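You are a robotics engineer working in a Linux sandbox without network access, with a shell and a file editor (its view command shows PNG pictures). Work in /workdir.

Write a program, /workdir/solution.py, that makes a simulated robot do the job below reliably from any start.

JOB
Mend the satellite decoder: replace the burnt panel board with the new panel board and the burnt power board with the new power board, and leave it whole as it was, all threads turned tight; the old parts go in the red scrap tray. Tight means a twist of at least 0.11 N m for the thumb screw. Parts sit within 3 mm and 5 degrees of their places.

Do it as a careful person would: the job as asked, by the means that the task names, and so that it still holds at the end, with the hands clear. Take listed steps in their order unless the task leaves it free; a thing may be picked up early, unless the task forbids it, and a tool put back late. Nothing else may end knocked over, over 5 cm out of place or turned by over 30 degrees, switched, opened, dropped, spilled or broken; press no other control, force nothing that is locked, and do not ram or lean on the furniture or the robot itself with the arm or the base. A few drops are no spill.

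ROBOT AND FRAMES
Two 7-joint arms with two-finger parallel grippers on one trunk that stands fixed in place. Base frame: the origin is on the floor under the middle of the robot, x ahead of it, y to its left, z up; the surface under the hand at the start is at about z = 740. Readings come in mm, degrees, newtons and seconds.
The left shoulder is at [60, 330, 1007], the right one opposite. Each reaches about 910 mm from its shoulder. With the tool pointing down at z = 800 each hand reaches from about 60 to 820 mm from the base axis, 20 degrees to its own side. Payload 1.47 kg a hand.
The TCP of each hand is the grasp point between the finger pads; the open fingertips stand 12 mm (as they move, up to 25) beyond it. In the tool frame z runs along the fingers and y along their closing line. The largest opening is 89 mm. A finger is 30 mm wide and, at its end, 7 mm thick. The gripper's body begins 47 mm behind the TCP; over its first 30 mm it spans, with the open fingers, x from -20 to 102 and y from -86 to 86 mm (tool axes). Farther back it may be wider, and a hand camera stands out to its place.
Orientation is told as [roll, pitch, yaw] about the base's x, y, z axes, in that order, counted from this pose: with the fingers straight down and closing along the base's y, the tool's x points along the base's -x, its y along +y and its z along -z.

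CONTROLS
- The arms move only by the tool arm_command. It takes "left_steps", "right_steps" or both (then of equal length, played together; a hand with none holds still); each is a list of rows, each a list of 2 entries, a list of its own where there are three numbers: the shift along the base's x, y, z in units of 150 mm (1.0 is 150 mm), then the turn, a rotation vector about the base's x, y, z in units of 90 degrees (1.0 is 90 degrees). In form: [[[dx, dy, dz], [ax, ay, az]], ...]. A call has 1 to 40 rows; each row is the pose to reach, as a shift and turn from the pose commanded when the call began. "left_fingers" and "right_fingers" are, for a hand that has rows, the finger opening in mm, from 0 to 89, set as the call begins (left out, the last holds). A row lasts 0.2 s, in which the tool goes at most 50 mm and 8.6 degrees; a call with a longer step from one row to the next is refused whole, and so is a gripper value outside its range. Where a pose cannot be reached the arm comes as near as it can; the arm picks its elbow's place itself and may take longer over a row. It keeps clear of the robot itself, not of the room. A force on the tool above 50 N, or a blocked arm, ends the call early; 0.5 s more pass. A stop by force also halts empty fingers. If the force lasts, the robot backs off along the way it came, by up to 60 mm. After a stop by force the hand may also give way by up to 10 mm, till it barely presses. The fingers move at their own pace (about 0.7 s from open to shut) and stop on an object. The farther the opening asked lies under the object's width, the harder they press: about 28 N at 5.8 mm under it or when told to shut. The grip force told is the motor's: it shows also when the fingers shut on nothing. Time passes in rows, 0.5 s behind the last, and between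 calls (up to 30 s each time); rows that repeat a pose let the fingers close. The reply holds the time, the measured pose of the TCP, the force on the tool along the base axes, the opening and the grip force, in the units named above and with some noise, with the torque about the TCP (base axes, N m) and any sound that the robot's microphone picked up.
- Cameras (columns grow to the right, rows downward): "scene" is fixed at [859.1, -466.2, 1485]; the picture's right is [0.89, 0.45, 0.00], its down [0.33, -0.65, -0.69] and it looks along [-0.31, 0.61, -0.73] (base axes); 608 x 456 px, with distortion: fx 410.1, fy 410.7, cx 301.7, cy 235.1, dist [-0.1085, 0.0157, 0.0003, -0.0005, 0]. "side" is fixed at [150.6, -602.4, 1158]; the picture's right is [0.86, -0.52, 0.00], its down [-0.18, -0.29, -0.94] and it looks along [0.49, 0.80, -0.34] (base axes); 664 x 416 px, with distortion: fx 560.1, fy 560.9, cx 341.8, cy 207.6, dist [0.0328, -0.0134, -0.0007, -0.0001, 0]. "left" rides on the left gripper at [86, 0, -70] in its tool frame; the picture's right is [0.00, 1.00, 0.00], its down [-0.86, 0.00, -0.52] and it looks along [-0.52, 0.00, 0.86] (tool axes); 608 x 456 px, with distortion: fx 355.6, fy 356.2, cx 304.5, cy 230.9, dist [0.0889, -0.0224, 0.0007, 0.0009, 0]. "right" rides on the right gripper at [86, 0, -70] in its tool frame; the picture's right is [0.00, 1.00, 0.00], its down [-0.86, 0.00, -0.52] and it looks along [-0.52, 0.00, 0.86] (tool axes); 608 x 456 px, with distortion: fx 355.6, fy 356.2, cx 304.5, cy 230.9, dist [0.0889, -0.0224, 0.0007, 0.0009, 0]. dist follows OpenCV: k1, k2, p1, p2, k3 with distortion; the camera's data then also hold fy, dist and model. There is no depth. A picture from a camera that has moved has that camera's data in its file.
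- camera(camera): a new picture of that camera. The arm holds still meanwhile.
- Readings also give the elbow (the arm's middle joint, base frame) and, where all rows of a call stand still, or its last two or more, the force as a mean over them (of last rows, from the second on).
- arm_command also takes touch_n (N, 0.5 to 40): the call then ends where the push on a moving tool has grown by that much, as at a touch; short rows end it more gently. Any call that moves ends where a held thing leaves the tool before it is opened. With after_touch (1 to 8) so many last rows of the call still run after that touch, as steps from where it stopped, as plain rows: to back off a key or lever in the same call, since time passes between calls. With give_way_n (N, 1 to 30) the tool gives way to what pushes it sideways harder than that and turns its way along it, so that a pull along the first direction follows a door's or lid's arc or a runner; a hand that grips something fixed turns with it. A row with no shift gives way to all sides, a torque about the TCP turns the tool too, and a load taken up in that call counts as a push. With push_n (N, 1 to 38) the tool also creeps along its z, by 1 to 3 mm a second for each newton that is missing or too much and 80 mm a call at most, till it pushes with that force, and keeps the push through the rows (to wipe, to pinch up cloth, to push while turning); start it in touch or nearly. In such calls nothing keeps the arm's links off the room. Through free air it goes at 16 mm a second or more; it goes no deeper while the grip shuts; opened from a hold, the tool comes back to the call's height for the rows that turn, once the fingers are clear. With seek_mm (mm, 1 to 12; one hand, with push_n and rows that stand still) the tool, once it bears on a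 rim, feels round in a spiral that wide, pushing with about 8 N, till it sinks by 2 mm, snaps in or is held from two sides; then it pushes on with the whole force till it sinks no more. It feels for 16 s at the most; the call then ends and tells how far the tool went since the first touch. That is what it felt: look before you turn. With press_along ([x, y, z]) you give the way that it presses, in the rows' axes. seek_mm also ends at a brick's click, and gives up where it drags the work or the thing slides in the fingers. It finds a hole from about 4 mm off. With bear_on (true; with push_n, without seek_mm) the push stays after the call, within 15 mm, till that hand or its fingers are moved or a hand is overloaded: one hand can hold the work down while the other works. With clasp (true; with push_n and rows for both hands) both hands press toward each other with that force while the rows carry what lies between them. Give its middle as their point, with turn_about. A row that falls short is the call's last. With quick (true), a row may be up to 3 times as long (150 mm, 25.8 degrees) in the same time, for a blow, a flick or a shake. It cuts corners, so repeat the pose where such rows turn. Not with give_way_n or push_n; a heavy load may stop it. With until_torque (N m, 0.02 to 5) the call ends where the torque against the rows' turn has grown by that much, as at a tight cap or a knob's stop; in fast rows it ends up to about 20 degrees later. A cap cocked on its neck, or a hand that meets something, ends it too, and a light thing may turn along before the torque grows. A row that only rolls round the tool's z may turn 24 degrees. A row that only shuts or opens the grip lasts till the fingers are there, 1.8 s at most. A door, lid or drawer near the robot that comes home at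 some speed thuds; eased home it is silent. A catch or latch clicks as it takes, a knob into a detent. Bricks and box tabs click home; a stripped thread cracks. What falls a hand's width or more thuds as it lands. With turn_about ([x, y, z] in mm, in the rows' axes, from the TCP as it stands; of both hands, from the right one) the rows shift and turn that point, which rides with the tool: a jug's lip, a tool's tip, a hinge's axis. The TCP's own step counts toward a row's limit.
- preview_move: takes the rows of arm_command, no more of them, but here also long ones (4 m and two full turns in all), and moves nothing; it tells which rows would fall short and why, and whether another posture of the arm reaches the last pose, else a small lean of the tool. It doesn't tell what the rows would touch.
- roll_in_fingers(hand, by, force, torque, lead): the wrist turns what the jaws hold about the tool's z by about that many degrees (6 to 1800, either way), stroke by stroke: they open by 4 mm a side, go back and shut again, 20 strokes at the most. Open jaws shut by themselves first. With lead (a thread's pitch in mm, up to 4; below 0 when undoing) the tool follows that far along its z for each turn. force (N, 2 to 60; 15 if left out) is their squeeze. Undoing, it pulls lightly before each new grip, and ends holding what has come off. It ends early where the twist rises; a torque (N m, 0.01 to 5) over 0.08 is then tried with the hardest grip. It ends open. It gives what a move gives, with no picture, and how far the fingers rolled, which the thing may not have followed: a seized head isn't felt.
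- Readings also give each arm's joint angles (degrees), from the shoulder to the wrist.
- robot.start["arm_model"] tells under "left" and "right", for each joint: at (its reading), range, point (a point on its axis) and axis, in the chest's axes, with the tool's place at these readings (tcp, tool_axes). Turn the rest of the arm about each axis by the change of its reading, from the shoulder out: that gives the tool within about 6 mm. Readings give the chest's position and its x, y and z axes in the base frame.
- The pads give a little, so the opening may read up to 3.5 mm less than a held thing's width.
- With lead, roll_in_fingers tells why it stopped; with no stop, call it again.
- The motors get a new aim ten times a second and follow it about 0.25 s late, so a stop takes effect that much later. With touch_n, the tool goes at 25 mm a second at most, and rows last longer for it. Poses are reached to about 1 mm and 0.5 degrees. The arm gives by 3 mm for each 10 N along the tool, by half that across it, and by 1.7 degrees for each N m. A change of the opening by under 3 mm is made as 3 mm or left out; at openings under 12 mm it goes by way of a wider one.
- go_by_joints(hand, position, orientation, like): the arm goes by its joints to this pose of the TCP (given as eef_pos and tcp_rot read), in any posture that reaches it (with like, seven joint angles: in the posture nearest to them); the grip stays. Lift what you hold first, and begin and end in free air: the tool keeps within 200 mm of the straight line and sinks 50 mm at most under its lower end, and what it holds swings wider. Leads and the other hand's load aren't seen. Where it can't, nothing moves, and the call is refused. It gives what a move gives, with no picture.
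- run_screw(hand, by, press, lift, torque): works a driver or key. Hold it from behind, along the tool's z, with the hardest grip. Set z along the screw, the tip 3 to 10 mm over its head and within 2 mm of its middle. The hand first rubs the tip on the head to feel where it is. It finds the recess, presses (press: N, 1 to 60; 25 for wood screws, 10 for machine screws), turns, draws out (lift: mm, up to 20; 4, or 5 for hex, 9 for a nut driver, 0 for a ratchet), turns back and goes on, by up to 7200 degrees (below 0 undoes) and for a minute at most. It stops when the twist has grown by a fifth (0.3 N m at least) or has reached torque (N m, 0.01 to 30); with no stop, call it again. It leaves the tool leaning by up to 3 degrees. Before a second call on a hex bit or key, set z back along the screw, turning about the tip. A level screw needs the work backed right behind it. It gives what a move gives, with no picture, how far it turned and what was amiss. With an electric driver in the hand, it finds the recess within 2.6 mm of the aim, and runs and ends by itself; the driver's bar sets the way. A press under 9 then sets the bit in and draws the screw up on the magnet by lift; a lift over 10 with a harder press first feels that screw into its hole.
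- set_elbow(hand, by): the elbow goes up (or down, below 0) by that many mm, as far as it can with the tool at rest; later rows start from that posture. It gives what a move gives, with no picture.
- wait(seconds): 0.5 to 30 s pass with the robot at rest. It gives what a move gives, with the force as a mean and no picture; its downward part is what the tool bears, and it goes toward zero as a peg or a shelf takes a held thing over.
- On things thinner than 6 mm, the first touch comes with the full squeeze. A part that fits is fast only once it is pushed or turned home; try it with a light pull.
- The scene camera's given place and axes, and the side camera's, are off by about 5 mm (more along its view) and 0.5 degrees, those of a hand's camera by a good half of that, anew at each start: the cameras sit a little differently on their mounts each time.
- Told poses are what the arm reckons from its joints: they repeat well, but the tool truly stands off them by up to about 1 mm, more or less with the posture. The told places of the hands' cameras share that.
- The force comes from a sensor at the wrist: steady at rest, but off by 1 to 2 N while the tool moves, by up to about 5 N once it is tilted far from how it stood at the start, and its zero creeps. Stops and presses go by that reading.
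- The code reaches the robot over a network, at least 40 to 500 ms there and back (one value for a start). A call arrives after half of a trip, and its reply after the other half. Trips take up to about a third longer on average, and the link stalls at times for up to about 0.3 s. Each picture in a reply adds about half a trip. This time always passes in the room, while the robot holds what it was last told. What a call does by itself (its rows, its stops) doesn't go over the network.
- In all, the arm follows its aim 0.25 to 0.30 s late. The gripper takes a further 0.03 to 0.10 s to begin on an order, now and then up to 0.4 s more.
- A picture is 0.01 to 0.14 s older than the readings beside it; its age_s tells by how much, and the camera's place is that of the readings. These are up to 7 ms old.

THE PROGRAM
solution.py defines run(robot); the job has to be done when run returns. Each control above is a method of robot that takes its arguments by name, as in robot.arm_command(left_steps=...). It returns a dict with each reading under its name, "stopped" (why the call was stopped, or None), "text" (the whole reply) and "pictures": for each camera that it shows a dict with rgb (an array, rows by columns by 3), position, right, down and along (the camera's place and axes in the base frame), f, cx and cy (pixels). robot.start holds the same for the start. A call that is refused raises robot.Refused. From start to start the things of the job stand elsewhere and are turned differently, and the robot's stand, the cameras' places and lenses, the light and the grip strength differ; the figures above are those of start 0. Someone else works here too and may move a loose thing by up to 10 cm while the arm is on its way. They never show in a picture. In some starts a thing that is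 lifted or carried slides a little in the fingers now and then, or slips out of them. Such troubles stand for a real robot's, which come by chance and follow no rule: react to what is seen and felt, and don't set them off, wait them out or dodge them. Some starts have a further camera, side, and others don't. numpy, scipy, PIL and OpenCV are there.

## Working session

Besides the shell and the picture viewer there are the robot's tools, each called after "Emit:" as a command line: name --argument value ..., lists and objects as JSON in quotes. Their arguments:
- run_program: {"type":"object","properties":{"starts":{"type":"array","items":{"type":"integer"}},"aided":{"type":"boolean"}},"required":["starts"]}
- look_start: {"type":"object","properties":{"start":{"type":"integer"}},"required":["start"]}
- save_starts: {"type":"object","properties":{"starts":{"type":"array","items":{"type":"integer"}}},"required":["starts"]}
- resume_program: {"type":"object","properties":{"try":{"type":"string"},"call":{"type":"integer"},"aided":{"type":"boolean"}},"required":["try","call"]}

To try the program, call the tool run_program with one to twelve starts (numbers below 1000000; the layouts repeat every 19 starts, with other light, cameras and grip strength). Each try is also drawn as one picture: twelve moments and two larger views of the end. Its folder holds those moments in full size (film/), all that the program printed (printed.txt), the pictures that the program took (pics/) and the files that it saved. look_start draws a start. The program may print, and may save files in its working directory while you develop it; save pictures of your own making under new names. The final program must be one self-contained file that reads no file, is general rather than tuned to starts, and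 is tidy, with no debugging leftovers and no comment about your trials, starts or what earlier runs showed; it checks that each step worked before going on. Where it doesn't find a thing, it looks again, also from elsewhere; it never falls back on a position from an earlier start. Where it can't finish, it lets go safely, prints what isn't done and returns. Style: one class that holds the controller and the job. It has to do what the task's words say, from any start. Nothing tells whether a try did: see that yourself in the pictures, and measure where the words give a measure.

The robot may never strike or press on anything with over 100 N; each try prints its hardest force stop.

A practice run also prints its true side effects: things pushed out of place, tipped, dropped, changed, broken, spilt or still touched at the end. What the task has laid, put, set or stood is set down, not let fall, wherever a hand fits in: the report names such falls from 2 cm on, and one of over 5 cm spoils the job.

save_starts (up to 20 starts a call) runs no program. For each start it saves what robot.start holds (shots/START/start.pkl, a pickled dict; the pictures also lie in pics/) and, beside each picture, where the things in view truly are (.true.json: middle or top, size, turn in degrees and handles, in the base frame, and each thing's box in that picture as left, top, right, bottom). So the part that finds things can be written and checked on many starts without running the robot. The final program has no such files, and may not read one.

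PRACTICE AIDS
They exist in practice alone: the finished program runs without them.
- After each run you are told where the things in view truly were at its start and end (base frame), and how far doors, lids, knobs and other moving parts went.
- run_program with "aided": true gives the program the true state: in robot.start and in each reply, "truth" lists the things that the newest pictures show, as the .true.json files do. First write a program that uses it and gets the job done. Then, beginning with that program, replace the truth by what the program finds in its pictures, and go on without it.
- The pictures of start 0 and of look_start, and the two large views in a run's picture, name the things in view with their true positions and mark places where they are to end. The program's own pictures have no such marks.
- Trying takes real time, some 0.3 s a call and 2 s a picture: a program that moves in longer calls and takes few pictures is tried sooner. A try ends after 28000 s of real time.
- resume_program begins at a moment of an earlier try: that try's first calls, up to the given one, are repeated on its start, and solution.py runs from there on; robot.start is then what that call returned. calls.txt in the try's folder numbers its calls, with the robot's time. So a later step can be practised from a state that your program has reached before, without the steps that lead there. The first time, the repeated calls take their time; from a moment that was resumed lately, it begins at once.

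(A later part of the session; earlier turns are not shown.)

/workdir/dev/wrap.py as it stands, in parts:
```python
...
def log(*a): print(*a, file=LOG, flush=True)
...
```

Emit:
run_program --starts '[112,113,114,115,116,117,118,119,120,121,122,123]' --aided true

```text
start 112: the program ran to its end; ended at 948 s after 380 calls; force stops 0; side effects: none; picture: runs/060_start112/film.png
truly, at the start (base frame, mm): decoder base middle [629.0, -36.0, 763.0], turned -53.0 degrees; new power board middle [715.0, 181.0, 752.0], turned -44.0 degrees; new panel board middle [450.0, 311.0, 744.0], turned -37.0 degrees; vented cover middle [630.0, -36.0, 774.0], turned -53.0 degrees; thumb screw middle [617.0, 77.0, 789.0], turned -53.0 degrees; thumb screw middle [734.0, -81.0, 789.0], turned -53.0 degrees; red scrap tray top [750.0, -310.0, 744.0], turned -90.0 degrees
truly, at the end (base frame, mm): decoder base middle [631.0, -37.0, 763.0], turned -53.0 degrees; new power board middle [612.0, 18.0, 766.0], turned -53.0 degrees; new panel board middle [591.0, -67.0, 765.0], turned -53.0 degrees; vented cover middle [632.0, -35.0, 774.0], turned -53.0 degrees; thumb screw middle [618.0, 76.0, 789.0], turned -52.0 degrees; thumb screw middle [736.0, -80.0, 789.0], turned -35.0 degrees; burnt panel board middle [722.0, -290.0, 748.0], turned -90.0 degrees; burnt power board middle [780.0, -290.0, 756.0], turned -90.0 degrees; red scrap tray top [750.0, -310.0, 744.0], turned -90.0 degrees
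The decoder is mended.
clock 948.1 calls 380

start 113: the program ran to its end; ended at 820 s after 350 calls; force stops 0; side effects: none; picture: runs/060_start113/film.png
truly, at the start (base frame, mm): decoder base middle [581.0, -36.0, 763.0], turned -39.0 degrees; new power board middle [688.0, 138.0, 752.0], turned -179.0 degrees; new panel board middle [500.0, 295.0, 744.0], turned 134.0 degrees; vented cover middle [581.0, -36.0, 774.0], turned -39.0 degrees; thumb screw middle [541.0, 70.0, 789.0], turned -39.0 degrees; thumb screw middle [693.0, -53.0, 789.0], turned -39.0 degrees; red scrap tray top [750.0, -360.0, 744.0], turned -90.0 degrees
truly, at the end (base frame, mm): decoder base middle [582.0, -38.0, 763.0], turned -39.0 degrees; new power board middle [550.0, 10.0, 766.0], turned -39.0 degrees; new panel board middle [551.0, -78.0, 765.0], turned -39.0 degrees; vented cover middle [583.0, -36.0, 774.0], turned -39.0 degrees; thumb screw middle [542.0, 68.0, 789.0], turned -37.0 degrees; thumb screw middle [695.0, -55.0, 789.0], turned -33.0 degrees; burnt panel board middle [708.0, -339.0, 748.0], turned -91.0 degrees; burnt power board middle [752.0, -309.0, 756.0], turned -90.0 degrees; red scrap tray top [750.0, -360.0, 744.0], turned -90.0 degrees
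The decoder is mended.
clock 819.5 calls 350

start 114: the program ran to its end; ended at 844 s after 351 calls; force stops 0; side effects: none; picture: runs/060_start114/film.png
truly, at the start (base frame, mm): decoder base middle [669.0, 196.0, 763.0], turned -86.0 degrees; new power board middle [433.0, 212.0, 752.0], turned 124.0 degrees; new panel board middle [549.0, 445.0, 744.0], turned 152.0 degrees; vented cover middle [670.0, 196.0, 774.0], turned -86.0 degrees; thumb screw middle [721.0, 297.0, 789.0], turned -86.0 degrees; thumb screw middle [733.0, 102.0, 789.0], turned -86.0 degrees; red scrap tray top [653.0, -124.0, 744.0], turned -168.0 degrees; scrap tray middle [653.0, -124.0, 754.0], turned -168.0 degrees
truly, at the end (base frame, mm): decoder base middle [671.0, 197.0, 763.0], turned -86.0 degrees; new power board middle [684.0, 253.0, 766.0], turned -86.0 degrees; new panel board middle [619.0, 193.0, 765.0], turned -86.0 degrees; vented cover middle [672.0, 197.0, 774.0], turned -87.0 degrees; thumb screw middle [722.0, 298.0, 789.0], turned -97.0 degrees; thumb screw middle [734.0, 103.0, 789.0], turned -72.0 degrees; burnt panel board middle [638.0, -146.0, 748.0], turned 8.0 degrees; burnt power board middle [667.0, -91.0, 756.0], turned 12.0 degrees; red scrap tray top [653.0, -124.0, 744.0], turned -168.0 degrees
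The decoder is mended.
clock 843.7 calls 351

start 115: the program ran to its end; ended at 864 s after 345 calls; force stops 0; side effects: none; picture: runs/060_start115/film.png
truly, at the start (base frame, mm): decoder base middle [468.0, 36.0, 763.0], turned -84.0 degrees; new power board middle [624.0, 410.0, 752.0], turned -3.0 degrees; new panel board middle [628.0, 250.0, 744.0], turned -86.0 degrees; vented cover middle [468.0, 36.0, 774.0], turned -84.0 degrees; thumb screw middle [514.0, 139.0, 789.0], turned -84.0 degrees; thumb screw middle [535.0, -55.0, 789.0], turned -84.0 degrees; red scrap tray top [650.0, -260.0, 744.0], turned -90.0 degrees; scrap tray middle [650.0, -260.0, 754.0], turned -90.0 degrees; decoder leaflet middle [861.0, 67.0, 873.0], turned -91.0 degrees
truly, at the end (base frame, mm): decoder base middle [468.0, 36.0, 763.0], turned -84.0 degrees; new power board middle [478.0, 92.0, 766.0], turned -84.0 degrees; new panel board middle [417.0, 31.0, 765.0], turned -84.0 degrees; vented cover middle [469.0, 36.0, 774.0], turned -84.0 degrees; thumb screw middle [514.0, 139.0, 789.0], turned -77.0 degrees; thumb screw middle [535.0, -56.0, 789.0], turned -77.0 degrees; burnt panel board middle [602.0, -242.0, 748.0], turned -86.0 degrees; burnt power board middle [650.0, -312.0, 756.0], turned 0.0 degrees; red scrap tray top [650.0, -260.0, 744.0], turned -90.0 degrees; scrap tray middle [650.0, -260.0, 754.0], turned -90.0 degrees; control board middle [390.0, -645.0, 756.0], turned -90.0 degrees
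The decoder is mended.
clock 863.9 calls 345

start 116: the program ran to its end; ended at 806 s after 351 calls; force stops 0; side effects: none; picture: runs/060_start116/film.png
truly, at the start (base frame, mm): decoder base middle [513.0, 69.0, 763.0], turned -108.0 degrees; new power board middle [703.0, 297.0, 752.0], turned -31.0 degrees; new panel board middle [699.0, 139.0, 744.0], turned -148.0 degrees; vented cover middle [513.0, 69.0, 774.0], turned -108.0 degrees; thumb screw middle [598.0, 144.0, 789.0], turned -108.0 degrees; thumb screw middle [537.0, -42.0, 789.0], turned -108.0 degrees; red scrap tray top [650.0, -260.0, 744.0], turned -90.0 degrees
truly, at the end (base frame, mm): decoder base middle [512.0, 66.0, 763.0], turned -107.0 degrees; new power board middle [544.0, 113.0, 766.0], turned -107.0 degrees; new panel board middle [463.0, 81.0, 765.0], turned -107.0 degrees; vented cover middle [513.0, 66.0, 774.0], turned -108.0 degrees; thumb screw middle [596.0, 142.0, 789.0], turned -109.0 degrees; thumb screw middle [537.0, -45.0, 789.0], turned -104.0 degrees; burnt panel board middle [609.0, -284.0, 749.0], turned -89.0 degrees; burnt power board middle [650.0, -213.0, 760.0], turned 1.0 degrees; red scrap tray top [650.0, -260.0, 744.0], turned -90.0 degrees; scrap tray middle [650.0, -260.0, 754.0], turned -90.0 degrees; control board middle [390.0, -645.0, 756.0], turned -90.0 degrees
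The decoder is mended.
clock 805.5 calls 351

start 117: the program ran to its end; ended at 917 s after 379 calls; force stops 0; side effects: none; picture: runs/060_start117/film.png
truly, at the start (base frame, mm): decoder base middle [556.0, -96.0, 763.0], turned -20.0 degrees; new power board middle [669.0, 104.0, 752.0], turned -152.0 degrees; new panel board middle [554.0, 94.0, 744.0], turned -135.0 degrees; vented cover middle [557.0, -96.0, 774.0], turned -20.0 degrees; thumb screw middle [484.0, -9.0, 789.0], turned -20.0 degrees; thumb screw middle [668.0, -75.0, 789.0], turned -20.0 degrees; red scrap tray top [700.0, -360.0, 744.0], turned -90.0 degrees; scrap tray middle [700.0, -360.0, 754.0], turned -90.0 degrees
truly, at the end (base frame, mm): decoder base middle [556.0, -98.0, 763.0], turned -19.0 degrees; new power board middle [510.0, -64.0, 766.0], turned -19.0 degrees; new panel board middle [539.0, -146.0, 765.0], turned -19.0 degrees; vented cover middle [556.0, -96.0, 774.0], turned -19.0 degrees; thumb screw middle [482.0, -11.0, 789.0], turned -16.0 degrees; thumb screw middle [667.0, -76.0, 789.0], turned -9.0 degrees; burnt panel board middle [650.0, -340.0, 748.0], turned -91.0 degrees; burnt power board middle [700.0, -379.0, 756.0], turned 90.0 degrees; red scrap tray top [700.0, -360.0, 744.0], turned -90.0 degrees; scrap tray middle [700.0, -360.0, 754.0], turned -90.0 degrees
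The decoder is mended.
clock 916.5 calls 379

start 118: the program ran to its end; ended at 1075 s after 434 calls; force stops 0; side effects: none; picture: runs/060_start118/film.png
truly, at the start (base frame, mm): decoder base middle [546.0, 47.0, 763.0], turned -111.0 degrees; new power board middle [423.0, 366.0, 752.0], turned -24.0 degrees; new panel board middle [647.0, 348.0, 744.0], turned 20.0 degrees; vented cover middle [547.0, 46.0, 774.0], turned -111.0 degrees; thumb screw middle [635.0, 118.0, 789.0], turned -111.0 degrees; thumb screw middle [565.0, -65.0, 789.0], turned -111.0 degrees; red scrap tray top [700.0, -210.0, 744.0], turned -90.0 degrees; scrap tray middle [700.0, -210.0, 754.0], turned -90.0 degrees
truly, at the end (base frame, mm): decoder base middle [452.0, 18.0, 763.0], turned -90.0 degrees; new power board middle [470.0, 72.0, 766.0], turned -90.0 degrees; new panel board middle [401.0, 18.0, 765.0], turned -90.0 degrees; vented cover middle [453.0, 17.0, 773.0], turned -90.0 degrees; thumb screw middle [377.0, 189.0, 748.0], turned -82.0 degrees; thumb screw middle [509.0, -81.0, 794.0], turned -50.0 degrees; burnt panel board middle [650.0, -189.0, 748.0], turned -91.0 degrees; burnt power board middle [699.0, -190.0, 756.0], turned 90.0 degrees; red scrap tray top [700.0, -210.0, 744.0], turned -90.0 degrees; control board middle [440.0, -595.0, 756.0], turned -90.0 degrees
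Not done: tighten thumb screw 1; tighten thumb screw 2; put the decoder back where it stood; draw the hands clear
clock 1074.4 calls 434

start 119: the program ran to its end; ended at 832 s after 353 calls; force stops 0; side effects: none; picture: runs/060_start119/film.png
truly, at the start (base frame, mm): decoder base middle [567.0, 70.0, 763.0], turned -141.0 degrees; new power board middle [337.0, 192.0, 752.0], turned -149.0 degrees; new panel board middle [636.0, 350.0, 744.0], turned 27.0 degrees; vented cover middle [568.0, 70.0, 774.0], turned -141.0 degrees; thumb screw middle [680.0, 88.0, 789.0], turned -141.0 degrees; thumb screw middle [528.0, -36.0, 789.0], turned -141.0 degrees; red scrap tray top [650.0, -260.0, 744.0], turned -90.0 degrees; scrap tray middle [650.0, -260.0, 754.0], turned -90.0 degrees
truly, at the end (base frame, mm): decoder base middle [565.0, 69.0, 763.0], turned -141.0 degrees; new power board middle [618.0, 91.0, 766.0], turned -141.0 degrees; new panel board middle [533.0, 109.0, 765.0], turned -141.0 degrees; vented cover middle [566.0, 69.0, 774.0], turned -141.0 degrees; thumb screw middle [677.0, 87.0, 789.0], turned -138.0 degrees; thumb screw middle [525.0, -37.0, 789.0], turned -133.0 degrees; burnt panel board middle [608.0, -282.0, 748.0], turned -94.0 degrees; burnt power board middle [679.0, -282.0, 756.0], turned 90.0 degrees; red scrap tray top [650.0, -260.0, 744.0], turned -90.0 degrees; scrap tray middle [650.0, -260.0, 754.0], turned -90.0 degrees; control board middle [390.0, -645.0, 756.0], turned -90.0 degrees
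The decoder is mended.
clock 832.1 calls 353

start 120: the program ran to its end; ended at 1106 s after 419 calls; force stops 0; side effects: none; picture: runs/060_start120/film.png
truly, at the start (base frame, mm): decoder base middle [638.0, -5.0, 763.0], turned -77.0 degrees; new power board middle [419.0, 126.0, 752.0], turned 32.0 degrees; new panel board middle [613.0, 257.0, 744.0], turned 57.0 degrees; vented cover middle [638.0, -5.0, 774.0], turned -77.0 degrees; thumb screw middle [671.0, 104.0, 789.0], turned -77.0 degrees; thumb screw middle [716.0, -87.0, 789.0], turned -77.0 degrees; red scrap tray top [650.0, -260.0, 744.0], turned -90.0 degrees; scrap tray middle [650.0, -260.0, 754.0], turned -90.0 degrees
truly, at the end (base frame, mm): decoder base middle [637.0, -5.0, 763.0], turned -77.0 degrees; new power board middle [640.0, 52.0, 766.0], turned -77.0 degrees; new panel board middle [587.0, -18.0, 765.0], turned -77.0 degrees; vented cover middle [638.0, -5.0, 774.0], turned -77.0 degrees; thumb screw middle [670.0, 103.0, 789.0], turned -78.0 degrees; thumb screw middle [716.0, -87.0, 789.0], turned -75.0 degrees; burnt panel board middle [597.0, -248.0, 748.0], turned -90.0 degrees; burnt power board middle [649.0, -311.0, 756.0], turned -180.0 degrees; red scrap tray top [650.0, -260.0, 744.0], turned -90.0 degrees; scrap tray middle [650.0, -260.0, 754.0], turned -90.0 degrees; control board middle [390.0, -645.0, 756.0], turned -90.0 degrees
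The decoder is mended.
clock 1105.9 calls 419

start 121: the program ran to its end; ended at 897 s after 373 calls; force stops 0; side effects: none; picture: runs/060_start121/film.png
truly, at the start (base frame, mm): decoder base middle [576.0, 82.0, 763.0], turned -94.0 degrees; new power board middle [662.0, 350.0, 752.0], turned -29.0 degrees; new panel board middle [313.0, 255.0, 744.0], turned -28.0 degrees; vented cover middle [577.0, 82.0, 774.0], turned -94.0 degrees; thumb screw middle [640.0, 176.0, 789.0], turned -94.0 degrees; thumb screw middle [627.0, -19.0, 789.0], turned -94.0 degrees; red scrap tray top [650.0, -260.0, 744.0], turned -90.0 degrees; scrap tray middle [650.0, -260.0, 754.0], turned -90.0 degrees
truly, at the end (base frame, mm): decoder base middle [576.0, 82.0, 763.0], turned -92.0 degrees; new power board middle [594.0, 136.0, 766.0], turned -92.0 degrees; new panel board middle [525.0, 84.0, 765.0], turned -92.0 degrees; vented cover middle [577.0, 82.0, 774.0], turned -93.0 degrees; thumb screw middle [637.0, 177.0, 789.0], turned -95.0 degrees; thumb screw middle [629.0, -19.0, 789.0], turned -89.0 degrees; burnt panel board middle [600.0, -282.0, 748.0], turned -91.0 degrees; burnt power board middle [649.0, -242.0, 756.0], turned -90.0 degrees; red scrap tray top [650.0, -260.0, 744.0], turned -90.0 degrees; scrap tray middle [650.0, -260.0, 754.0], turned -90.0 degrees; control board middle [390.0, -645.0, 756.0], turned -90.0 degrees
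The decoder is mended.
clock 897.4 calls 373

start 122: the program ran to its end; ended at 875 s after 380 calls; force stops 0; side effects: none; picture: runs/060_start122/film.png
truly, at the start (base frame, mm): decoder base middle [621.0, 140.0, 763.0], turned -124.0 degrees; new power board middle [423.0, 182.0, 752.0], turned 113.0 degrees; new panel board middle [679.0, 433.0, 744.0], turned 68.0 degrees; vented cover middle [622.0, 140.0, 774.0], turned -124.0 degrees; thumb screw middle [724.0, 189.0, 789.0], turned -124.0 degrees; thumb screw middle [615.0, 26.0, 789.0], turned -124.0 degrees; red scrap tray top [650.0, -210.0, 744.0], turned -90.0 degrees; scrap tray middle [650.0, -210.0, 754.0], turned -90.0 degrees
truly, at the end (base frame, mm): decoder base middle [621.0, 141.0, 763.0], turned -124.0 degrees; new power board middle [665.0, 176.0, 766.0], turned -124.0 degrees; new panel board middle [579.0, 170.0, 765.0], turned -124.0 degrees; vented cover middle [622.0, 140.0, 774.0], turned -124.0 degrees; thumb screw middle [723.0, 190.0, 789.0], turned -123.0 degrees; thumb screw middle [614.0, 27.0, 789.0], turned -123.0 degrees; burnt panel board middle [604.0, -233.0, 748.0], turned -92.0 degrees; burnt power board middle [651.0, -192.0, 756.0], turned -90.0 degrees; red scrap tray top [650.0, -210.0, 744.0], turned -90.0 degrees; control board middle [390.0, -595.0, 756.0], turned -90.0 degrees; scrap tray middle [650.0, -210.0, 754.0], turned -90.0 degrees; fence unit panel middle [565.0, -650.0, 766.0], turned -90.0 degrees
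The decoder is mended.
clock 874.7 calls 380

start 123: the program ran to its end; ended at 871 s after 357 calls; force stops 0; side effects: none; picture: runs/060_start123/film.png
truly, at the start (base frame, mm): decoder base middle [515.0, -5.0, 763.0], turned -76.0 degrees; new power board middle [507.0, 449.0, 752.0], turned 38.0 degrees; new panel board middle [444.0, 244.0, 745.0], turned -25.0 degrees; vented cover middle [515.0, -5.0, 774.0], turned -76.0 degrees; thumb screw middle [547.0, 103.0, 789.0], turned -76.0 degrees; thumb screw middle [594.0, -87.0, 789.0], turned -76.0 degrees; red scrap tray top [650.0, -310.0, 744.0], turned -90.0 degrees; scrap tray middle [650.0, -310.0, 754.0], turned -90.0 degrees; decoder leaflet middle [830.0, 42.0, 873.0], turned -90.0 degrees
truly, at the end (base frame, mm): decoder base middle [514.0, -8.0, 763.0], turned -76.0 degrees; new power board middle [517.0, 49.0, 766.0], turned -76.0 degrees; new panel board middle [464.0, -21.0, 765.0], turned -76.0 degrees; vented cover middle [516.0, -7.0, 774.0], turned -76.0 degrees; thumb screw middle [546.0, 101.0, 789.0], turned -74.0 degrees; thumb screw middle [594.0, -89.0, 789.0], turned -71.0 degrees; burnt panel board middle [606.0, -332.0, 749.0], turned -91.0 degrees; burnt power board middle [651.0, -262.0, 760.0], turned 0.0 degrees; red scrap tray top [650.0, -310.0, 744.0], turned -90.0 degrees; scrap tray middle [650.0, -310.0, 754.0], turned -90.0 degrees
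The decoder is mended.
clock 871.0 calls 357
```

```bash
cd /workdir && cp -r src src_060 && python dev/rep.py 060 | cut -c1-260; for s in $(seq 112 123); do grep "calibrate>lower" runs/060_start$s/log.txt | awk '{printf "%s %.1f  ", $4, $7-823.3}'; done; echo; grep -n -E "T thumb screw.* (74[0-9]|75[0-9])[,.]" runs/060_start118/log.txt | head -1
```

```text
060_start112 The decoder is mended. | 
     137 SLIP burnt panel board (228 54 z4 y6 t90)
060_start113 The decoder is mended. |
060_start114 The decoder is mended. |
060_start115 The decoder is mended. |
060_start116 The decoder is mended. |
060_start117 The decoder is mended. | 
     30 SLIP stopped in row 3 (left hand): the held thing left the tool; the commanded pose is now the measured one ? 112 cover has come down on something;
060_start118 Not done: tighten thum | 287 screw's head is not between fingers; 299 BLOCK screw; 312 screw's head is not between fingers; 325 screw's head is not between fingers; 338 screw's head is not between fingers; 351 screw's head is not between fingers; 
060_start119 The decoder is mended. |
060_start120 The decoder is mended. | 
     139 SLIP burnt panel board (191 -121 z4 y12 t90) 
     159 SLIP burnt panel board (180 145 z8 y0 t90) 
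     185 SLIP new panel board (-273 62 z4 y139 t90) 
     289 SLIP new power board (-189 3 z12 y46 t0)
060_start121 The decoder is mended. | 154 left NOHOLD NP;
060_start122 The decoder is mended. | 155 left NOHOLD NP;
060_start123 The decoder is mended. |
l 0.5  r -2.2  l 0.2  r 0.0  l -0.3  r -0.1  l 0.1  r 0.1  r 0.1  l 0.1  l 0.1  r 0.4  r 0.2  l 0.0  r 0.5  l 0.4  l 0.2  r -0.3  r 0.6  l 0.3  l 0.1  r 0.1  l 0.2  r 0.3  
551:      T thumb screw [(377.0, 189.0, 748.0, -82.0, 90), (509.0, -81.0, 794.0, -50.0, 0)]
```

```bash
cd /workdir && sed -n 522,552p runs/060_start118/log.txt | grep -v " pic \|fit measure\|T new\|T burnt" | cut -c1-160; echo; W=170 dev/lg 060_start117 105 113 'rise' | cut -c1-150
```

```text
      T thumb screw [(498.0, 101.0, 794.0, -89.0, 91), (509.0, -81.0, 794.0, -50.0, 0)]
287 t724 action>tighten>stroke r 511.9 115.8 814.4 | 0 0 64 F -0.5 -0.1 1.1 Tz 0.01 w 3.2 24 q -54 136 
      T vented cover [(453.0, 17.0, 773.0, -90.0, 1)]
      T thumb screw [(504.0, 98.0, 794.0, -29.0, 88), (509.0, -81.0, 794.0, -50.0, 0)]
!!!!! 287 RuntimeError("the screw's head is not between the fingers")
===== draw the hands clear 287
288 t726 action>clear_hands>set_fingers l 471.7 391.8 1107.3 | 0 18 45 F 0.0 0.4 -0.4 Tz 0.01 w 88.8 0 q -8 -149 
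289 t727 action>clear_hands>set_fingers r 511.9 116.1 814.5 | 0 0 65 F -0.7 -0.1 0.6 Tz 0.01 w 16.8 0 q -54 136 
      T thumb screw [(498.0, 101.0, 794.0, -25.0, 90), (509.0, -81.0, 794.0, -50.0, 0)]
290 t728 action>clear_hands>move r 511.2 116.0 874.5 | 0 0 65 F -0.5 0.4 0.1 Tz 0.01 w 16.8 0 q -56 138 
      T thumb screw [(498.0, 101.0, 794.0, -26.0, 90), (509.0, -81.0, 794.0, -50.0, 0)]
291 t730 travel>rise>move r 511.4 116.3 890.1 | 0 0 65 F -0.6 0.2 0.2 Tz 0.01 w 16.8 0 q -56 138 
292 t736 park>travel>swing r 471.8 -392.4 1106.9 | 0 18 -45 F 0.3 0.0 0.1 Tz 0.01 w 16.8 0 q -7 -148 
===== tighten thumb screw 1 292
293 t739 look>travel>swing r 430.4 50.4 1014.1 | 0 0 -60 F -0.5 0.0 0.3 Tz 0.01 w 16.8 0 q 3 -74 
294 t741 inspect>look>set_fingers r 430.4 50.3 1013.9 | 0 0 -60 F -0.6 0.1 0.4 Tz 0.01 w 88.8 0 q 3 -74 
   recognise decoder 1 1s 1.00 0.21 [450.   17.1 740.2] yaw -90.5 tilt [ 0.  -0.1]
296 t746 reach_screw>travel>swing r 509.8 114.9 944.6 | 0 0 25 F -0.7 -0.2 0.0 Tz 0.01 w 88.8 0 q 3 -159 
   fit confirm 1.00 [449.3  17.1 740. ] yaw -90.1 tilt [ 0.1 -0.2] moved [-0.  -0.7 -0.3] [ 0.1 -0.1  0.5]
298 t748 tighten>reach_screw>move r 507.9 115.1 839.0 | 0 0 25 F -0.2 0.0 0.5 Tz 0.0 w 27.6 0 q 4 -158 
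299 t751 tighten>reach_screw>feel r 509.8 114.3 819.7 | 0 0 25 F -0.6 0.3 0.2 Tz 0.01 w 27.6 0 q 2 -159 TOUCH
      T thumb screw [(493.0, 103.0, 794.0, -24.0, 90), (509.0, -81.0, 794.0, -50.0, 0)]
!!!!! 299 RuntimeError('something is in the way of the fingers at the screw')
===== draw the hands clear 299
300 t752 action>clear_hands>set_fingers l 471.8 391.9 1107.2 | 0 18 45 F 0.1 0.6 -0.6 Tz 0.0 w 88.8 0 q -8 -149 
      T thumb screw [(431.0, 131.0, 793.0, 156.0, 90), (509.0, -81.0, 794.0, -50.0, 0)]
301 t754 action>clear_hands>set_fingers r 510.0 114.7 820.5 | 0 0 25 F -0.6 0.2 0.6 Tz 0.01 w 41.6 0 q 2 -159 
      T thumb screw [(377.0, 189.0, 748.0, -82.0, 90), (509.0, -81.0, 794.0, -50.0, 0)]
302 t755 action>clear_hands>move r 509.9 115.1 881.1 | 0 0 25 F -0.2 0.4 0.7 Tz 0.01 w 41.6 0 q 3 -159 

105 t270 travel>swing r 392.2 -76.6 913.3 | 0 0 -90 F 0.0 0.2 -0.5 Tz 0.01 w 28.4 0 q 3 -53 
 fit confirm 1.00 [392.2 -75.7 740.3] yaw -90.1 tilt [0. 0.] moved [-1.8 0.1 -0. ] [-0. 0.1 -0.2]
107 t272 pick>move r 393.3 -76.6 859.0 | 0 0 -90 F 0.2 0.1 -0.1 Tz 0.0 w 64.5 0 q 4 -53 
108 t275 pick>feel r 393.1 -75.7 813.0 | 0 0 -90 F -0.2 -0.1 -0.2 Tz 0.01 w 64.5 0 q 4 -52 
109 t277 take_hold>set_fingers r 393.1 -75.7 813.1 | 0 0 -90 F -0.3 0.0 -0.1 Tz 0.04 w 40.0 22 q 4 -52 
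 T vented cover [(395, -78, 773, -90, 1)]
110 t278 take_cover_off>move r 393.0 -75.5 822.0 | 0 0 -90 F -0.1 -0.1 -2.8 Tz 0.0 w 40.0 23 q 4 -52 
 T vented cover [(395, -78, 782, -90, 1)]
 T thumb screw [(452, 20, 798, -52, 1), (451, -176, 798, -46, 1)]
111 t283 carry_cover>slide_cover r 572.2 -76.2 812.2 | -4 0 -90 F -0.4 0.2 -1.0 Tz 0.02 w 40.0 23 q -3 -66 
 T vented cover [(572, -79, 767, -90, 2)]
 T thumb screw [(629, 19, 780, -52, 2), (629, -177, 780, -46, 2)]
112 t284 set_down>lower r 567.7 -76.5 809.5 | -1 0 -90 F -0.2 0.2 -2.2 Tz 0.02 w 40.0 23 q -3 -65 TOUCH
 T vented cover [(569, -79, 765, -90, 0)]
 T thumb screw [(626, 19, 780, -52, 0), (626, -177, 780, -46, 0)]
!!!!! 112 RuntimeError('the cover has come down on something')
===== draw the hands clear 112
113 t285 clear_hands>set_fingers l 472.1 392.0 1107.2 | 0 18 45 F -0.2 -0.2 -0.3 Tz -0.02 w 78.3 0 q -2 -148 
 T vented cover [(569, -79, 765, -90, 1)]
 T thumb screw [(625, 19, 781, -52, 1), (625, -177, 781, -46, 1)]
```

```bash
cd /workdir && sed -n 484,521p runs/060_start118/log.txt | grep -v " pic \|fit measure\|T new\|T burnt" | cut -c1-150
```

```text
   rel [  2.4 122.2  -1. ] yaw -0.2 tilt [-3.9  0.1]
   rel [ -0.1 122.   -1.1] yaw 0.3 tilt [-3.9  0.1]
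273 t691 seat>line_up>slide_cover r 453.5 17.5 823.9 | 0 1 90 F -0.6 0.2 -2.2 Tz 0.01 w 40.0 27 q 1 133 
      T vented cover [(456.0, 17.0, 785.0, -90.0, 1)]
      T thumb screw [(513.0, 116.0, 799.0, -52.0, 1), (512.0, -80.0, 801.0, -50.0, 1)]
274 t693 put_in>seat>move r 450.8 17.5 824.8 | 0 0 90 F -1.0 0.1 -2.0 Tz 0.01 w 40.0 27 q 1 133 
      T vented cover [(453.0, 18.0, 786.0, -90.0, 0)]
      T thumb screw [(510.0, 116.0, 802.0, -52.0, 0), (510.0, -80.0, 801.0, -50.0, 0)]
   rel [-0.4  0.6 11.5] yaw 0.1 tilt [0.2 0.3]
   rel [-0.8  0.9 11.5] yaw 0.2 tilt [0.2 0.3]
277 t697 put_in>seat>lower r 452.1 17.7 812.8 | 0 0 89 F -0.4 0.2 -1.8 Tz 0.01 w 40.0 27 q 0 133 TOUCH
      T vented cover [(455.0, 18.0, 774.0, -91.0, 1)]
      T thumb screw [(501.0, 119.0, 794.0, -99.0, 91), (509.0, -81.0, 794.0, -50.0, 0)]
278 t698 seat>let_go>set_fingers r 452.3 17.8 813.0 | 0 0 89 F -0.4 0.1 0.5 Tz 0.0 w 63.7 0 q 0 133 
      T thumb screw [(501.0, 119.0, 794.0, -100.0, 91), (509.0, -81.0, 794.0, -50.0, 0)]
279 t700 let_go>rise>move r 452.0 18.3 890.1 | 0 0 89 F -0.8 -0.1 0.2 Tz 0.0 w 63.7 0 q 1 133 
   rel [ 0.   2.6 -0.9] yaw -0.2 tilt [ 0.5 -0.4]
   rel [-1.3  2.4 -0.9] yaw -0.4 tilt [ 0.5 -0.4]
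===== tighten thumb screw 1 281
282 t707 park>travel>swing l 471.7 391.9 1107.3 | 0 18 45 F 0.1 0.5 -0.5 Tz -0.01 w 88.8 0 q -8 -149 
283 t714 reach_screw>travel>swing r 509.7 113.7 945.3 | 0 0 25 F -0.5 0.5 0.3 Tz 0.0 w 63.7 0 q 4 -159 
   fit confirm 1.00 [451.6  18.1 739.9] yaw -90.7 tilt [ 0.  -0.1] moved [-1.7  1.8 -0.4] [ 0.1 -0.2 -0.1]
285 t716 tighten>reach_screw>move r 511.8 115.1 839.4 | 0 0 24 F -1.0 0.4 0.5 Tz 0.0 w 27.6 0 q 2 -159 
286 t719 tighten>reach_screw>feel r 512.0 115.7 815.2 | 0 0 25 F -0.5 0.2 0.1 Tz 0.01 w 27.6 0 q 3 -159 
```

```bash
cd /workdir && cat > solution.py <<'E'
import numpy as np
def run(robot):
    S={'o':robot.wait(seconds=.5)}
    def go(p,n,look=True,**k):
        d=np.array(p,float)-S['o']['right_eef_pos']
        S['o']=o=robot.arm_command(right_steps=[[[d[0]/150,d[1]/150,d[2]*(i+1)/n/150],[0,0,0]] for i in range(n)],**k)
        if not look: return o,None
        t=robot.camera(camera='scene')['truth']; t=t['things'] if isinstance(t,dict) else t
        return o,[(*map(int,x['centre']),x['tilt']) for x in t if 'thumb' in x['name']]
    print(S['o']['right_eef_pos'],S['o']['right_tcp_rot'])
    for dx in (4,3,2.5,2,1.5,1,.5,0,-.5):
        go((450.8+dx,17.5,822),2,False)
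        o,s=go((450.8+dx,17.5,816.3),5); print(dx,o['right_eef_pos'],o['right_tcp_rot'],s)
        o,s=go((450.8+dx,17.5,824),4); print('      up',o['right_wrist_force'][2],s)
E
```

```text
(no output)
```

Emit:
resume_program --try "060_start118" --call 276 --aided true

```text
start 118: the program ran to its end; ended at 755 s after 46 calls; force stops 0; side effects: sat cover is still touched; picture: runs/061_start118/film.png
truly, at the start (base frame, mm): decoder base middle [546.0, 47.0, 763.0], turned -111.0 degrees; new power board middle [423.0, 366.0, 752.0], turned -24.0 degrees; new panel board middle [647.0, 348.0, 744.0], turned 20.0 degrees; vented cover middle [547.0, 46.0, 774.0], turned -111.0 degrees; thumb screw middle [635.0, 118.0, 789.0], turned -111.0 degrees; thumb screw middle [565.0, -65.0, 789.0], turned -111.0 degrees; red scrap tray top [700.0, -210.0, 744.0], turned -90.0 degrees; scrap tray middle [700.0, -210.0, 754.0], turned -90.0 degrees
truly, at the end (base frame, mm): decoder base middle [452.0, 18.0, 763.0], turned -90.0 degrees; new power board middle [469.0, 72.0, 766.0], turned -91.0 degrees; new panel board middle [401.0, 18.0, 765.0], turned -90.0 degrees; vented cover middle [453.0, 18.0, 785.0], turned -90.0 degrees; thumb screw middle [511.0, 116.0, 800.0], turned -53.0 degrees; thumb screw middle [617.0, -86.0, 747.0], turned -131.0 degrees; burnt panel board middle [650.0, -189.0, 748.0], turned -91.0 degrees; burnt power board middle [699.0, -190.0, 756.0], turned 90.0 degrees; red scrap tray top [700.0, -210.0, 744.0], turned -90.0 degrees; scrap tray middle [700.0, -210.0, 754.0], turned -90.0 degrees; decoder leaflet middle [863.0, 143.0, 873.0], turned -95.0 degrees
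[450.9, 17.6, 825.0] [-0.2, 0.1, 89.7]
4 [454.9, 18.3, 817.1] [-0.3, 0.1, 89.7] [(514, 117, 795, 0), (517, -79, 795, 25)]
      up -2.3 [(514, 116, 800, 0), (515, -80, 799, 0)]
3 [454.3, 17.6, 816.1] [-0.3, 0.1, 89.7] [(513, 117, 795, 0), (612, -84, 747, 60)]
      up -2.0 [(513, 116, 800, 0), (617, -86, 747, 60)]
2.5 [453.3, 17.0, 816.6] [-0.3, 0.1, 89.7] [(513, 116, 795, 0), (617, -86, 747, 60)]
      up -2.1 [(514, 116, 801, 0), (617, -86, 747, 60)]
2 [452.8, 18.2, 816.7] [-0.3, 0.1, 89.7] [(513, 116, 795, 0), (617, -86, 747, 60)]
      up -1.9 [(514, 116, 800, 0), (617, -86, 747, 60)]
1.5 [452.7, 17.9, 816.7] [-0.3, 0.1, 89.7] [(513, 117, 795, 0), (617, -86, 747, 60)]
      up -2.2 [(513, 117, 801, 0), (617, -86, 747, 60)]
1 [451.2, 17.1, 816.2] [-0.3, 0.1, 89.7] [(511, 115, 794, 0), (617, -86, 747, 60)]
      up -4.9 [(511, 114, 798, 1), (617, -86, 747, 60)]
0.5 [451.3, 18.1, 816.5] [-0.3, 0.1, 89.7] [(511, 115, 794, 0), (617, -86, 747, 60)]
      up -4.6 [(511, 114, 798, 1), (617, -86, 747, 60)]
0 [451.3, 17.8, 817.3] [-0.3, 0.1, 89.7] [(511, 115, 794, 0), (617, -86, 747, 60)]
      up -4.8 [(512, 116, 801, 0), (617, -86, 747, 60)]
-0.5 [450.6, 17.0, 816.3] [-0.3, 0.1, 89.6] [(511, 115, 794, 0), (617, -86, 747, 60)]
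      up -4.6 [(511, 116, 800, 0), (617, -86, 747, 60)]
```

```bash
cd /workdir
cat > dev/t54.py <<'E'
import glob,re,sys,numpy as np
rows=[];names=[]
for d in sorted(sum((glob.glob(f'/workdir/runs/{p}_*/log.txt') for p in sys.argv[1:]),[])):
    L=open(d).read().split('\n'); on=False; scr=cov=base=tool=None; first=None
    for i,l in enumerate(L):
        if l.startswith('====='): on='put the cover back' in l
        if 'T thumb screw' in l:
            v=eval(l.split('screw')[1])
            if len(v)==2: scr=np.array(sorted(v,key=lambda s:-s[1]),float)
        if 'T vented cover' in l: cov=np.array(eval(l.split('cover')[1])[0],float)
        if 'T decoder base' in l: base=np.array(eval(l.split('base')[1])[0],float)
        t=l.split()
        if 'take_cover_off>pick>feel' in l and first is None: first=(scr.copy(),base.copy(),cov.copy())
        if on and 'seat>lower' in l:
            end=np.array(t[4:6],float); after=None
            for m in L[i+1:i+8]:
                if not m.startswith('      T'): break
                if 'T thumb screw' in m: after=np.array(sorted(eval(m.split('screw')[1]),key=lambda s:-s[1]),float)
            if first is not None:
                post=first[0][:,:2]+base[:2]-first[1][:2]
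                if after is not None and len(after)==2 and (after[:,4]<5).all(): post=(post+after[:,:2])/2
                e=scr[:,:2]+end-tool-post; play=scr[:,:2].mean(0)-cov[:2]-(first[0][:,:2].mean(0)-first[2][:2])
                rows.append([*e[0],*e[1],*play,*(end-tool)]); names.append(d.split('/')[3])
            break
        if on and len(t)>6 and t[3]=='r': tool=np.array(t[4:6],float)
A=np.array(rows); np.set_printoptions(precision=2,suppress=True)
print(len(A),'e1x e1y e2x e2y playx playy movex movey'); print(A.mean(0)); print(A.std(0))
r=np.maximum(np.hypot(A[:,0],A[:,1]),np.hypot(A[:,2],A[:,3]))
for k in np.argsort(-r)[:10]: print(names[k],r[k].round(1),A[k])
E
python dev/t54.py 033 034 037 039 051 060
```

```text
58 e1x e1y e2x e2y playx playy movex movey
[ 1.07  0.07 -0.26  0.1  -0.38 -0.36 -0.33  0.02]
[1.05 0.94 1.02 0.93 0.67 0.76 0.79 0.64]
037_start59 3.9 [ 3.8  0.8  1.3  0.8  0.5 -1.   0.8  0.3]
051_start110 3.2 [ 2.9 -1.4 -1.6 -1.4  0.  -2.  -0.1 -0.9]
051_start104 3.0 [ 2.9 -0.9 -0.1  0.1  0.5 -0.5  0.9  0.6]
033_start45 3.0 [ 2.9 -0.9 -1.6 -0.9  0.  -1.  -2.1 -0.4]
060_start121 2.7 [ 1.  -0.9 -2.5 -0.9  0.  -1.  -1.5 -0.4]
033_start43 2.6 [ 0.3 -2.3  1.3 -2.3  0.  -1.  -1.2 -1.8]
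037_start61 2.6 [ 2.6  0.   0.6  0.   0.5 -1.  -0.4  0.5]
060_start122 2.5 [ 1.6 -0.5 -2.4 -0.5 -1.5 -1.  -0.9  0.5]
039_start67 2.5 [2.4 0.5 1.4 0.5 0.5 1.  0.4 0.5]
034_start37 2.4 [ 2.  -1.4 -0.5 -1.4  0.  -1.  -1.5  0.1]
```

```bash
cd /workdir && python - <<'E'
s=open('/workdir/dev/t54.py').read()
s=s.replace("        t=l.split()\n","        t=l.split()\n        if l.startswith('   rel'): rel=[float(v) for v in re.findall(r'-?\\d+\\.?\\d*',l)]\n")
s=s.replace("rows.append([*e[0],*e[1],*play,*(end-tool)])","b=scr[:,:2]-post; c=cov[:2]-base[:2]-first[2][:2]+first[1][:2]; rows.append([b[:,0].mean(),rel[1],b[:,1].mean(),-rel[0],-np.degrees((b[0,0]-b[1,0])/196),rel[3],c[0],c[1]])")
s=s[:s.index("print(len(A)")]+"""print(len(A),'trueY measY trueX measX trueYaw measYaw covY covX'); print(A.mean(0)); print(A.std(0))
D=A[:,0:6:2]-A[:,1:6:2]; print('err mean',D.mean(0),'std',D.std(0), 'corr',[np.corrcoef(A[:,k],A[:,k+1])[0,1].round(2) for k in (0,2,4)])
print('cover err',(A[:,6]-A[:,1]).mean().round(2),(A[:,6]-A[:,1]).std().round(2),(A[:,7]-A[:,3]).mean().round(2),(A[:,7]-A[:,3]).std().round(2))
for n,d in zip(names,D):
    if n[-3:] in('103','118'): print(n,d)
"""
open('/workdir/dev/t55.py','w').write(s)
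E
python dev/t55.py 033 034 037 039 051 060; for s in 113 114 115 116; do grep -A90 "put the cover back" runs/060_start$s/log.txt | grep -B9 -A3 "seat>lower" | grep -E "rel|thumb|seat>" | cut -c1-130; done
```

```text
58 trueY measY trueX measX trueYaw measYaw covY covX
[ 0.74  1.5   0.06  0.11 -0.39  0.05  1.24  0.12]
[0.88 0.55 0.92 0.56 0.39 0.34 0.82 0.89]
err mean [-0.76 -0.05 -0.44] std [0.67 0.9  0.28] corr [np.float64(0.65), np.float64(0.34), np.float64(0.7)]
cover err -0.26 0.64 0.01 0.86
051_start103 [-1.3  2.2  0.3]
060_start118 [-0.4  -1.8  -0.49]
      T thumb screw [(509.0, 74.0, 800.0, -52.0, 0), (507.0, -122.0, 801.0, -50.0, 0)]
   rel [-0.8  0.6 10.5] yaw 0.1 tilt [0.2 0.2]
   rel [-0.9  1.2 10.5] yaw 0.0 tilt [0.2 0.2]
279 t584 put_in>seat>lower r 450.1 -23.9 813.8 | -1 0 89 F -0.2 0.3 -1.5 Tz 0.0 w 40.0 28 q 1 130 TOUCH
      T thumb screw [(510.0, 73.0, 794.0, -52.0, 0), (507.0, -123.0, 794.0, -50.0, 0)]
      T thumb screw [(481.0, 80.0, 799.0, -63.0, 1), (482.0, -116.0, 801.0, -41.0, 1)]
   rel [0.2 0.7 9.9] yaw -0.3 tilt [0.3 0. ]
   rel [-0.4  1.2  9.8] yaw -0.2 tilt [0.3 0. ]
280 t596 put_in>seat>lower r 422.9 -18.1 812.8 | 0 0 90 F 0.1 -0.4 -2.0 Tz -0.01 w 39.9 28 q 1 131 TOUCH
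      T thumb screw [(511.0, 80.0, 802.0, -48.0, 0), (511.0, -116.0, 802.0, -50.0, 0)]
   rel [-0.4  2.2 11.4] yaw -0.1 tilt [ 0.3 -0.1]
   rel [-0.8  2.3 11.4] yaw -0.0 tilt [ 0.3 -0.1]
274 t618 put_in>seat>lower r 451.5 -18.5 814.6 | 0 0 90 F -0.2 -0.4 -2.2 Tz 0.01 w 40.1 25 q 1 128 TOUCH
      T thumb screw [(510.0, 68.0, 800.0, -51.0, 0), (508.0, -128.0, 802.0, -48.0, 0)]
   rel [ 0.4  1.1 11.4] yaw -0.2 tilt [-0. -0.]
   rel [ 0.6  1.6 11.4] yaw -0.2 tilt [-0. -0.]
280 t574 put_in>seat>lower r 449.7 -30.9 817.2 | -1 1 89 F 0.1 -0.5 -2.6 Tz 0.01 w 40.0 28 q 1 130 TOUCH
      T thumb screw [(509.0, 69.0, 794.0, -51.0, 0), (508.0, -127.0, 794.0, -48.0, 0)]
281 t575 seat>let_go>set_fingers r 449.8 -30.8 817.4 | -1 1 90 F 0.4 -0.4 -0.2 Tz 0.0 w 63.6 0 q 1 130 
```

```bash
cd /workdir && cat > dev/t56.py <<'E'
import glob,re,sys,numpy as np
np.set_printoptions(precision=2,suppress=True,linewidth=160)
num=lambda l:[float(v) for v in re.findall(r'-?\d+\.?\d*',l)]
def posts(f):  # from a fit line: score x y z yaw tx ty
    x,y,z,yaw,tx,ty=f[1:7]; c,s=np.cos(np.radians(yaw)),np.sin(np.radians(yaw))
    return np.array([(x+c*a-s*b,y+s*a+c*b) for a,b in((-98+np.radians(ty)*50,59-np.radians(tx)*50),(98+np.radians(ty)*50,59-np.radians(tx)*50))])
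R={k:[] for k in('loose-case','hover-cover','caught-case','tight-confirm','caught-hover')}
for d in sorted(sum((glob.glob(f'/workdir/runs/{p}_*/log.txt') for p in sys.argv[1:]),[])):
    L=open(d).read().split('\n'); scr=None; F=[]; step=''
    for i,l in enumerate(L):
        if l.startswith('====='): step=l
        if 'T thumb screw' in l:
            v=eval(l.split('screw')[1])
            if len(v)==2: scr=np.array(sorted(v,key=lambda s:-s[1]),float)
        if l.startswith(('   fit measure','   fit confirm')): F.append(num(l))
        if 'take_cover_off>pick>feel' in l and scr[0,2]>790: R['loose-case'].append((scr[:,:2]-posts(F[-1])).ravel())
        if 'cover back' in step and 'seat>lower' in l and (scr[:,4]<5).all():
            R['hover-cover'].append((scr[:,:2]-posts(F[-2])).ravel()); case=F[-1]
            for m in L[i+1:i+8]:
                if not m.startswith('      T'): break
                if 'T thumb screw' in m:
                    a=np.array(sorted(eval(m.split('screw')[1]),key=lambda s:-s[1]),float)
                    if len(a)==2 and (a[:,4]<5).all(): R['caught-case'].append((a[:,:2]-posts(case)).ravel()); R['caught-hover'].append((a[:,:2]-scr[:,:2]-np.array(l.split()[4:6],float)+tool).ravel())
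        t=l.split()
        if len(t)>6 and t[3]=='r': tool=np.array(t[4:6],float)
        if 'screw 1' in step and 'reach_screw>move' in l and (scr[:,4]<5).all(): R['tight-confirm'].append((scr[:,:2]-posts(F[-1])).ravel())
for k,v in R.items():
    v=np.array(v); v=v[np.abs(v).max(1)<6]; print(k,len(v),v.mean(0),v.std(0))
E
python dev/t56.py 033 034 037 039 051 060
```

```text
loose-case 69 [-0.04 -0.9   0.1  -0.66] [0.79 0.74 0.66 0.78]
hover-cover 56 [-0.17  0.29 -0.15  0.47] [1.19 1.08 1.1  1.03]
caught-case 55 [ 0.33 -0.08  0.84 -0.03] [0.85 1.16 0.89 1.16]
tight-confirm 53 [-0.09 -0.33 -0.18 -0.26] [0.84 0.84 1.09 0.84]
caught-hover 57 [-0.45 -0.32 -0.05 -0.44] [1.13 0.76 1.05 0.8 ]
```

```bash
cd /workdir && cat > solution.py <<'E'
import numpy as np
np.set_printoptions(precision=2,suppress=True,linewidth=160)
def run(robot):
    def cmd(rows,**k):
        o=robot.arm_command(left_steps=[[list(np.array(d)/150),list(np.array(r)/90)] for d,r in rows],**k)
        return np.r_[o['left_eef_pos'],o['left_tcp_rot']]
    robot.go_by_joints(hand='left',position=[450,330,900],orientation=[0,0,20])
    Z=(0,0,0)
    def series(name,d,r=Z,n=1,hold=1,**k):
        P=[];c=np.zeros(6)
        for i in range(14):
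            s=(-1)**i; rows=[(np.array(d)*s*min((j+1)/n,1),np.array(r)*s*min((j+1)/n,1)) for j in range(n+hold)]
            c+=s*np.r_[d,r]; P.append(cmd(rows,**k)-c)
        P=np.array(P); print(name,'std',P.std(0),'diff',np.diff(P,axis=0).std(0),'alt',P[::2].mean(0)-P[1::2].mean(0))
    series('zero',Z); series('z.3',(0,0,.3)); series('z1',(0,0,1)); series('z12/6',(0,0,12),n=6); series('z12/30 nohold',(0,0,12),n=30,hold=0)
    series('x.5',(.5,0,0)); series('yaw.3',Z,(0,0,.3)); series('z12 yaw.05',(0,0,12),(0,0,.05),n=6)
    a=cmd([(Z,Z)]); b=cmd([(Z,Z)]*2,push_n=2); print(a,b); print(cmd([(Z,Z)]))
E
```

```text
(no output)
```

Emit:
resume_program --try "060_start118" --call 276 --aided true

```text
start 118: the program ran to its end; ended at 962 s after 116 calls; force stops 0; side effects: sat cover is still touched; picture: runs/062_start118/film.png
truly, at the start (base frame, mm): decoder base middle [546.0, 47.0, 763.0], turned -111.0 degrees; new power board middle [423.0, 366.0, 752.0], turned -24.0 degrees; new panel board middle [647.0, 348.0, 744.0], turned 20.0 degrees; vented cover middle [547.0, 46.0, 774.0], turned -111.0 degrees; thumb screw middle [635.0, 118.0, 789.0], turned -111.0 degrees; thumb screw middle [565.0, -65.0, 789.0], turned -111.0 degrees; red scrap tray top [700.0, -210.0, 744.0], turned -90.0 degrees; scrap tray middle [700.0, -210.0, 754.0], turned -90.0 degrees
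truly, at the end (base frame, mm): decoder base middle [452.0, 18.0, 763.0], turned -90.0 degrees; new panel board middle [401.0, 18.0, 765.0], turned -90.0 degrees; vented cover middle [453.0, 18.0, 786.0], turned -90.0 degrees; thumb screw middle [510.0, 116.0, 801.0], turned -52.0 degrees; thumb screw middle [510.0, -80.0, 801.0], turned -50.0 degrees; burnt panel board middle [650.0, -189.0, 748.0], turned -91.0 degrees; burnt power board middle [699.0, -190.0, 756.0], turned 90.0 degrees; red scrap tray top [700.0, -210.0, 744.0], turned -90.0 degrees; scrap tray middle [700.0, -210.0, 754.0], turned -90.0 degrees; decoder leaflet middle [863.0, 143.0, 873.0], turned -95.0 degrees
zero std [0. 0. 0. 0. 0. 0.] diff [0. 0. 0. 0. 0. 0.] alt [0. 0. 0. 0. 0. 0.]
z.3 std [0.   0.   0.15 0.   0.   0.  ] diff [0.  0.  0.3 0.  0.  0. ] alt [ 0.   0.  -0.3  0.   0.   0. ]
z1 std [0.21 0.16 0.1  0.   0.   0.  ] diff [0.28 0.22 0.14 0.   0.   0.  ] alt [ 0.13 -0.03  0.03  0.    0.    0.  ]
z12/6 std [0.17 0.22 0.3  0.   0.   0.  ] diff [0.22 0.21 0.39 0.   0.   0.  ] alt [-0.1   0.11  0.01  0.    0.    0.  ]
z12/30 nohold std [0.26 0.17 0.42 0.   0.   0.  ] diff [0.35 0.27 0.56 0.   0.   0.  ] alt [ 0.19 -0.03 -0.24  0.    0.    0.  ]
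x.5 std [0.25 0.   0.   0.   0.   0.  ] diff [0.5 0.  0.  0.  0.  0. ] alt [-0.5  0.   0.   0.   0.   0. ]
yaw.3 std [0.   0.   0.   0.   0.   0.15] diff [0.  0.  0.  0.  0.  0.3] alt [ 0.   0.   0.   0.   0.  -0.3]
z12 yaw.05 std [0.18 0.24 0.21 0.   0.   0.03] diff [0.27 0.36 0.35 0.   0.   0.05] alt [-0.1  -0.09  0.19  0.    0.   -0.05]
[450.5 330.1 900.2  -0.2   0.   20. ] [449.4 329.5 898.   -0.2   0.   20. ]
[449.4 329.6 898.1  -0.2   0.   20. ]
```

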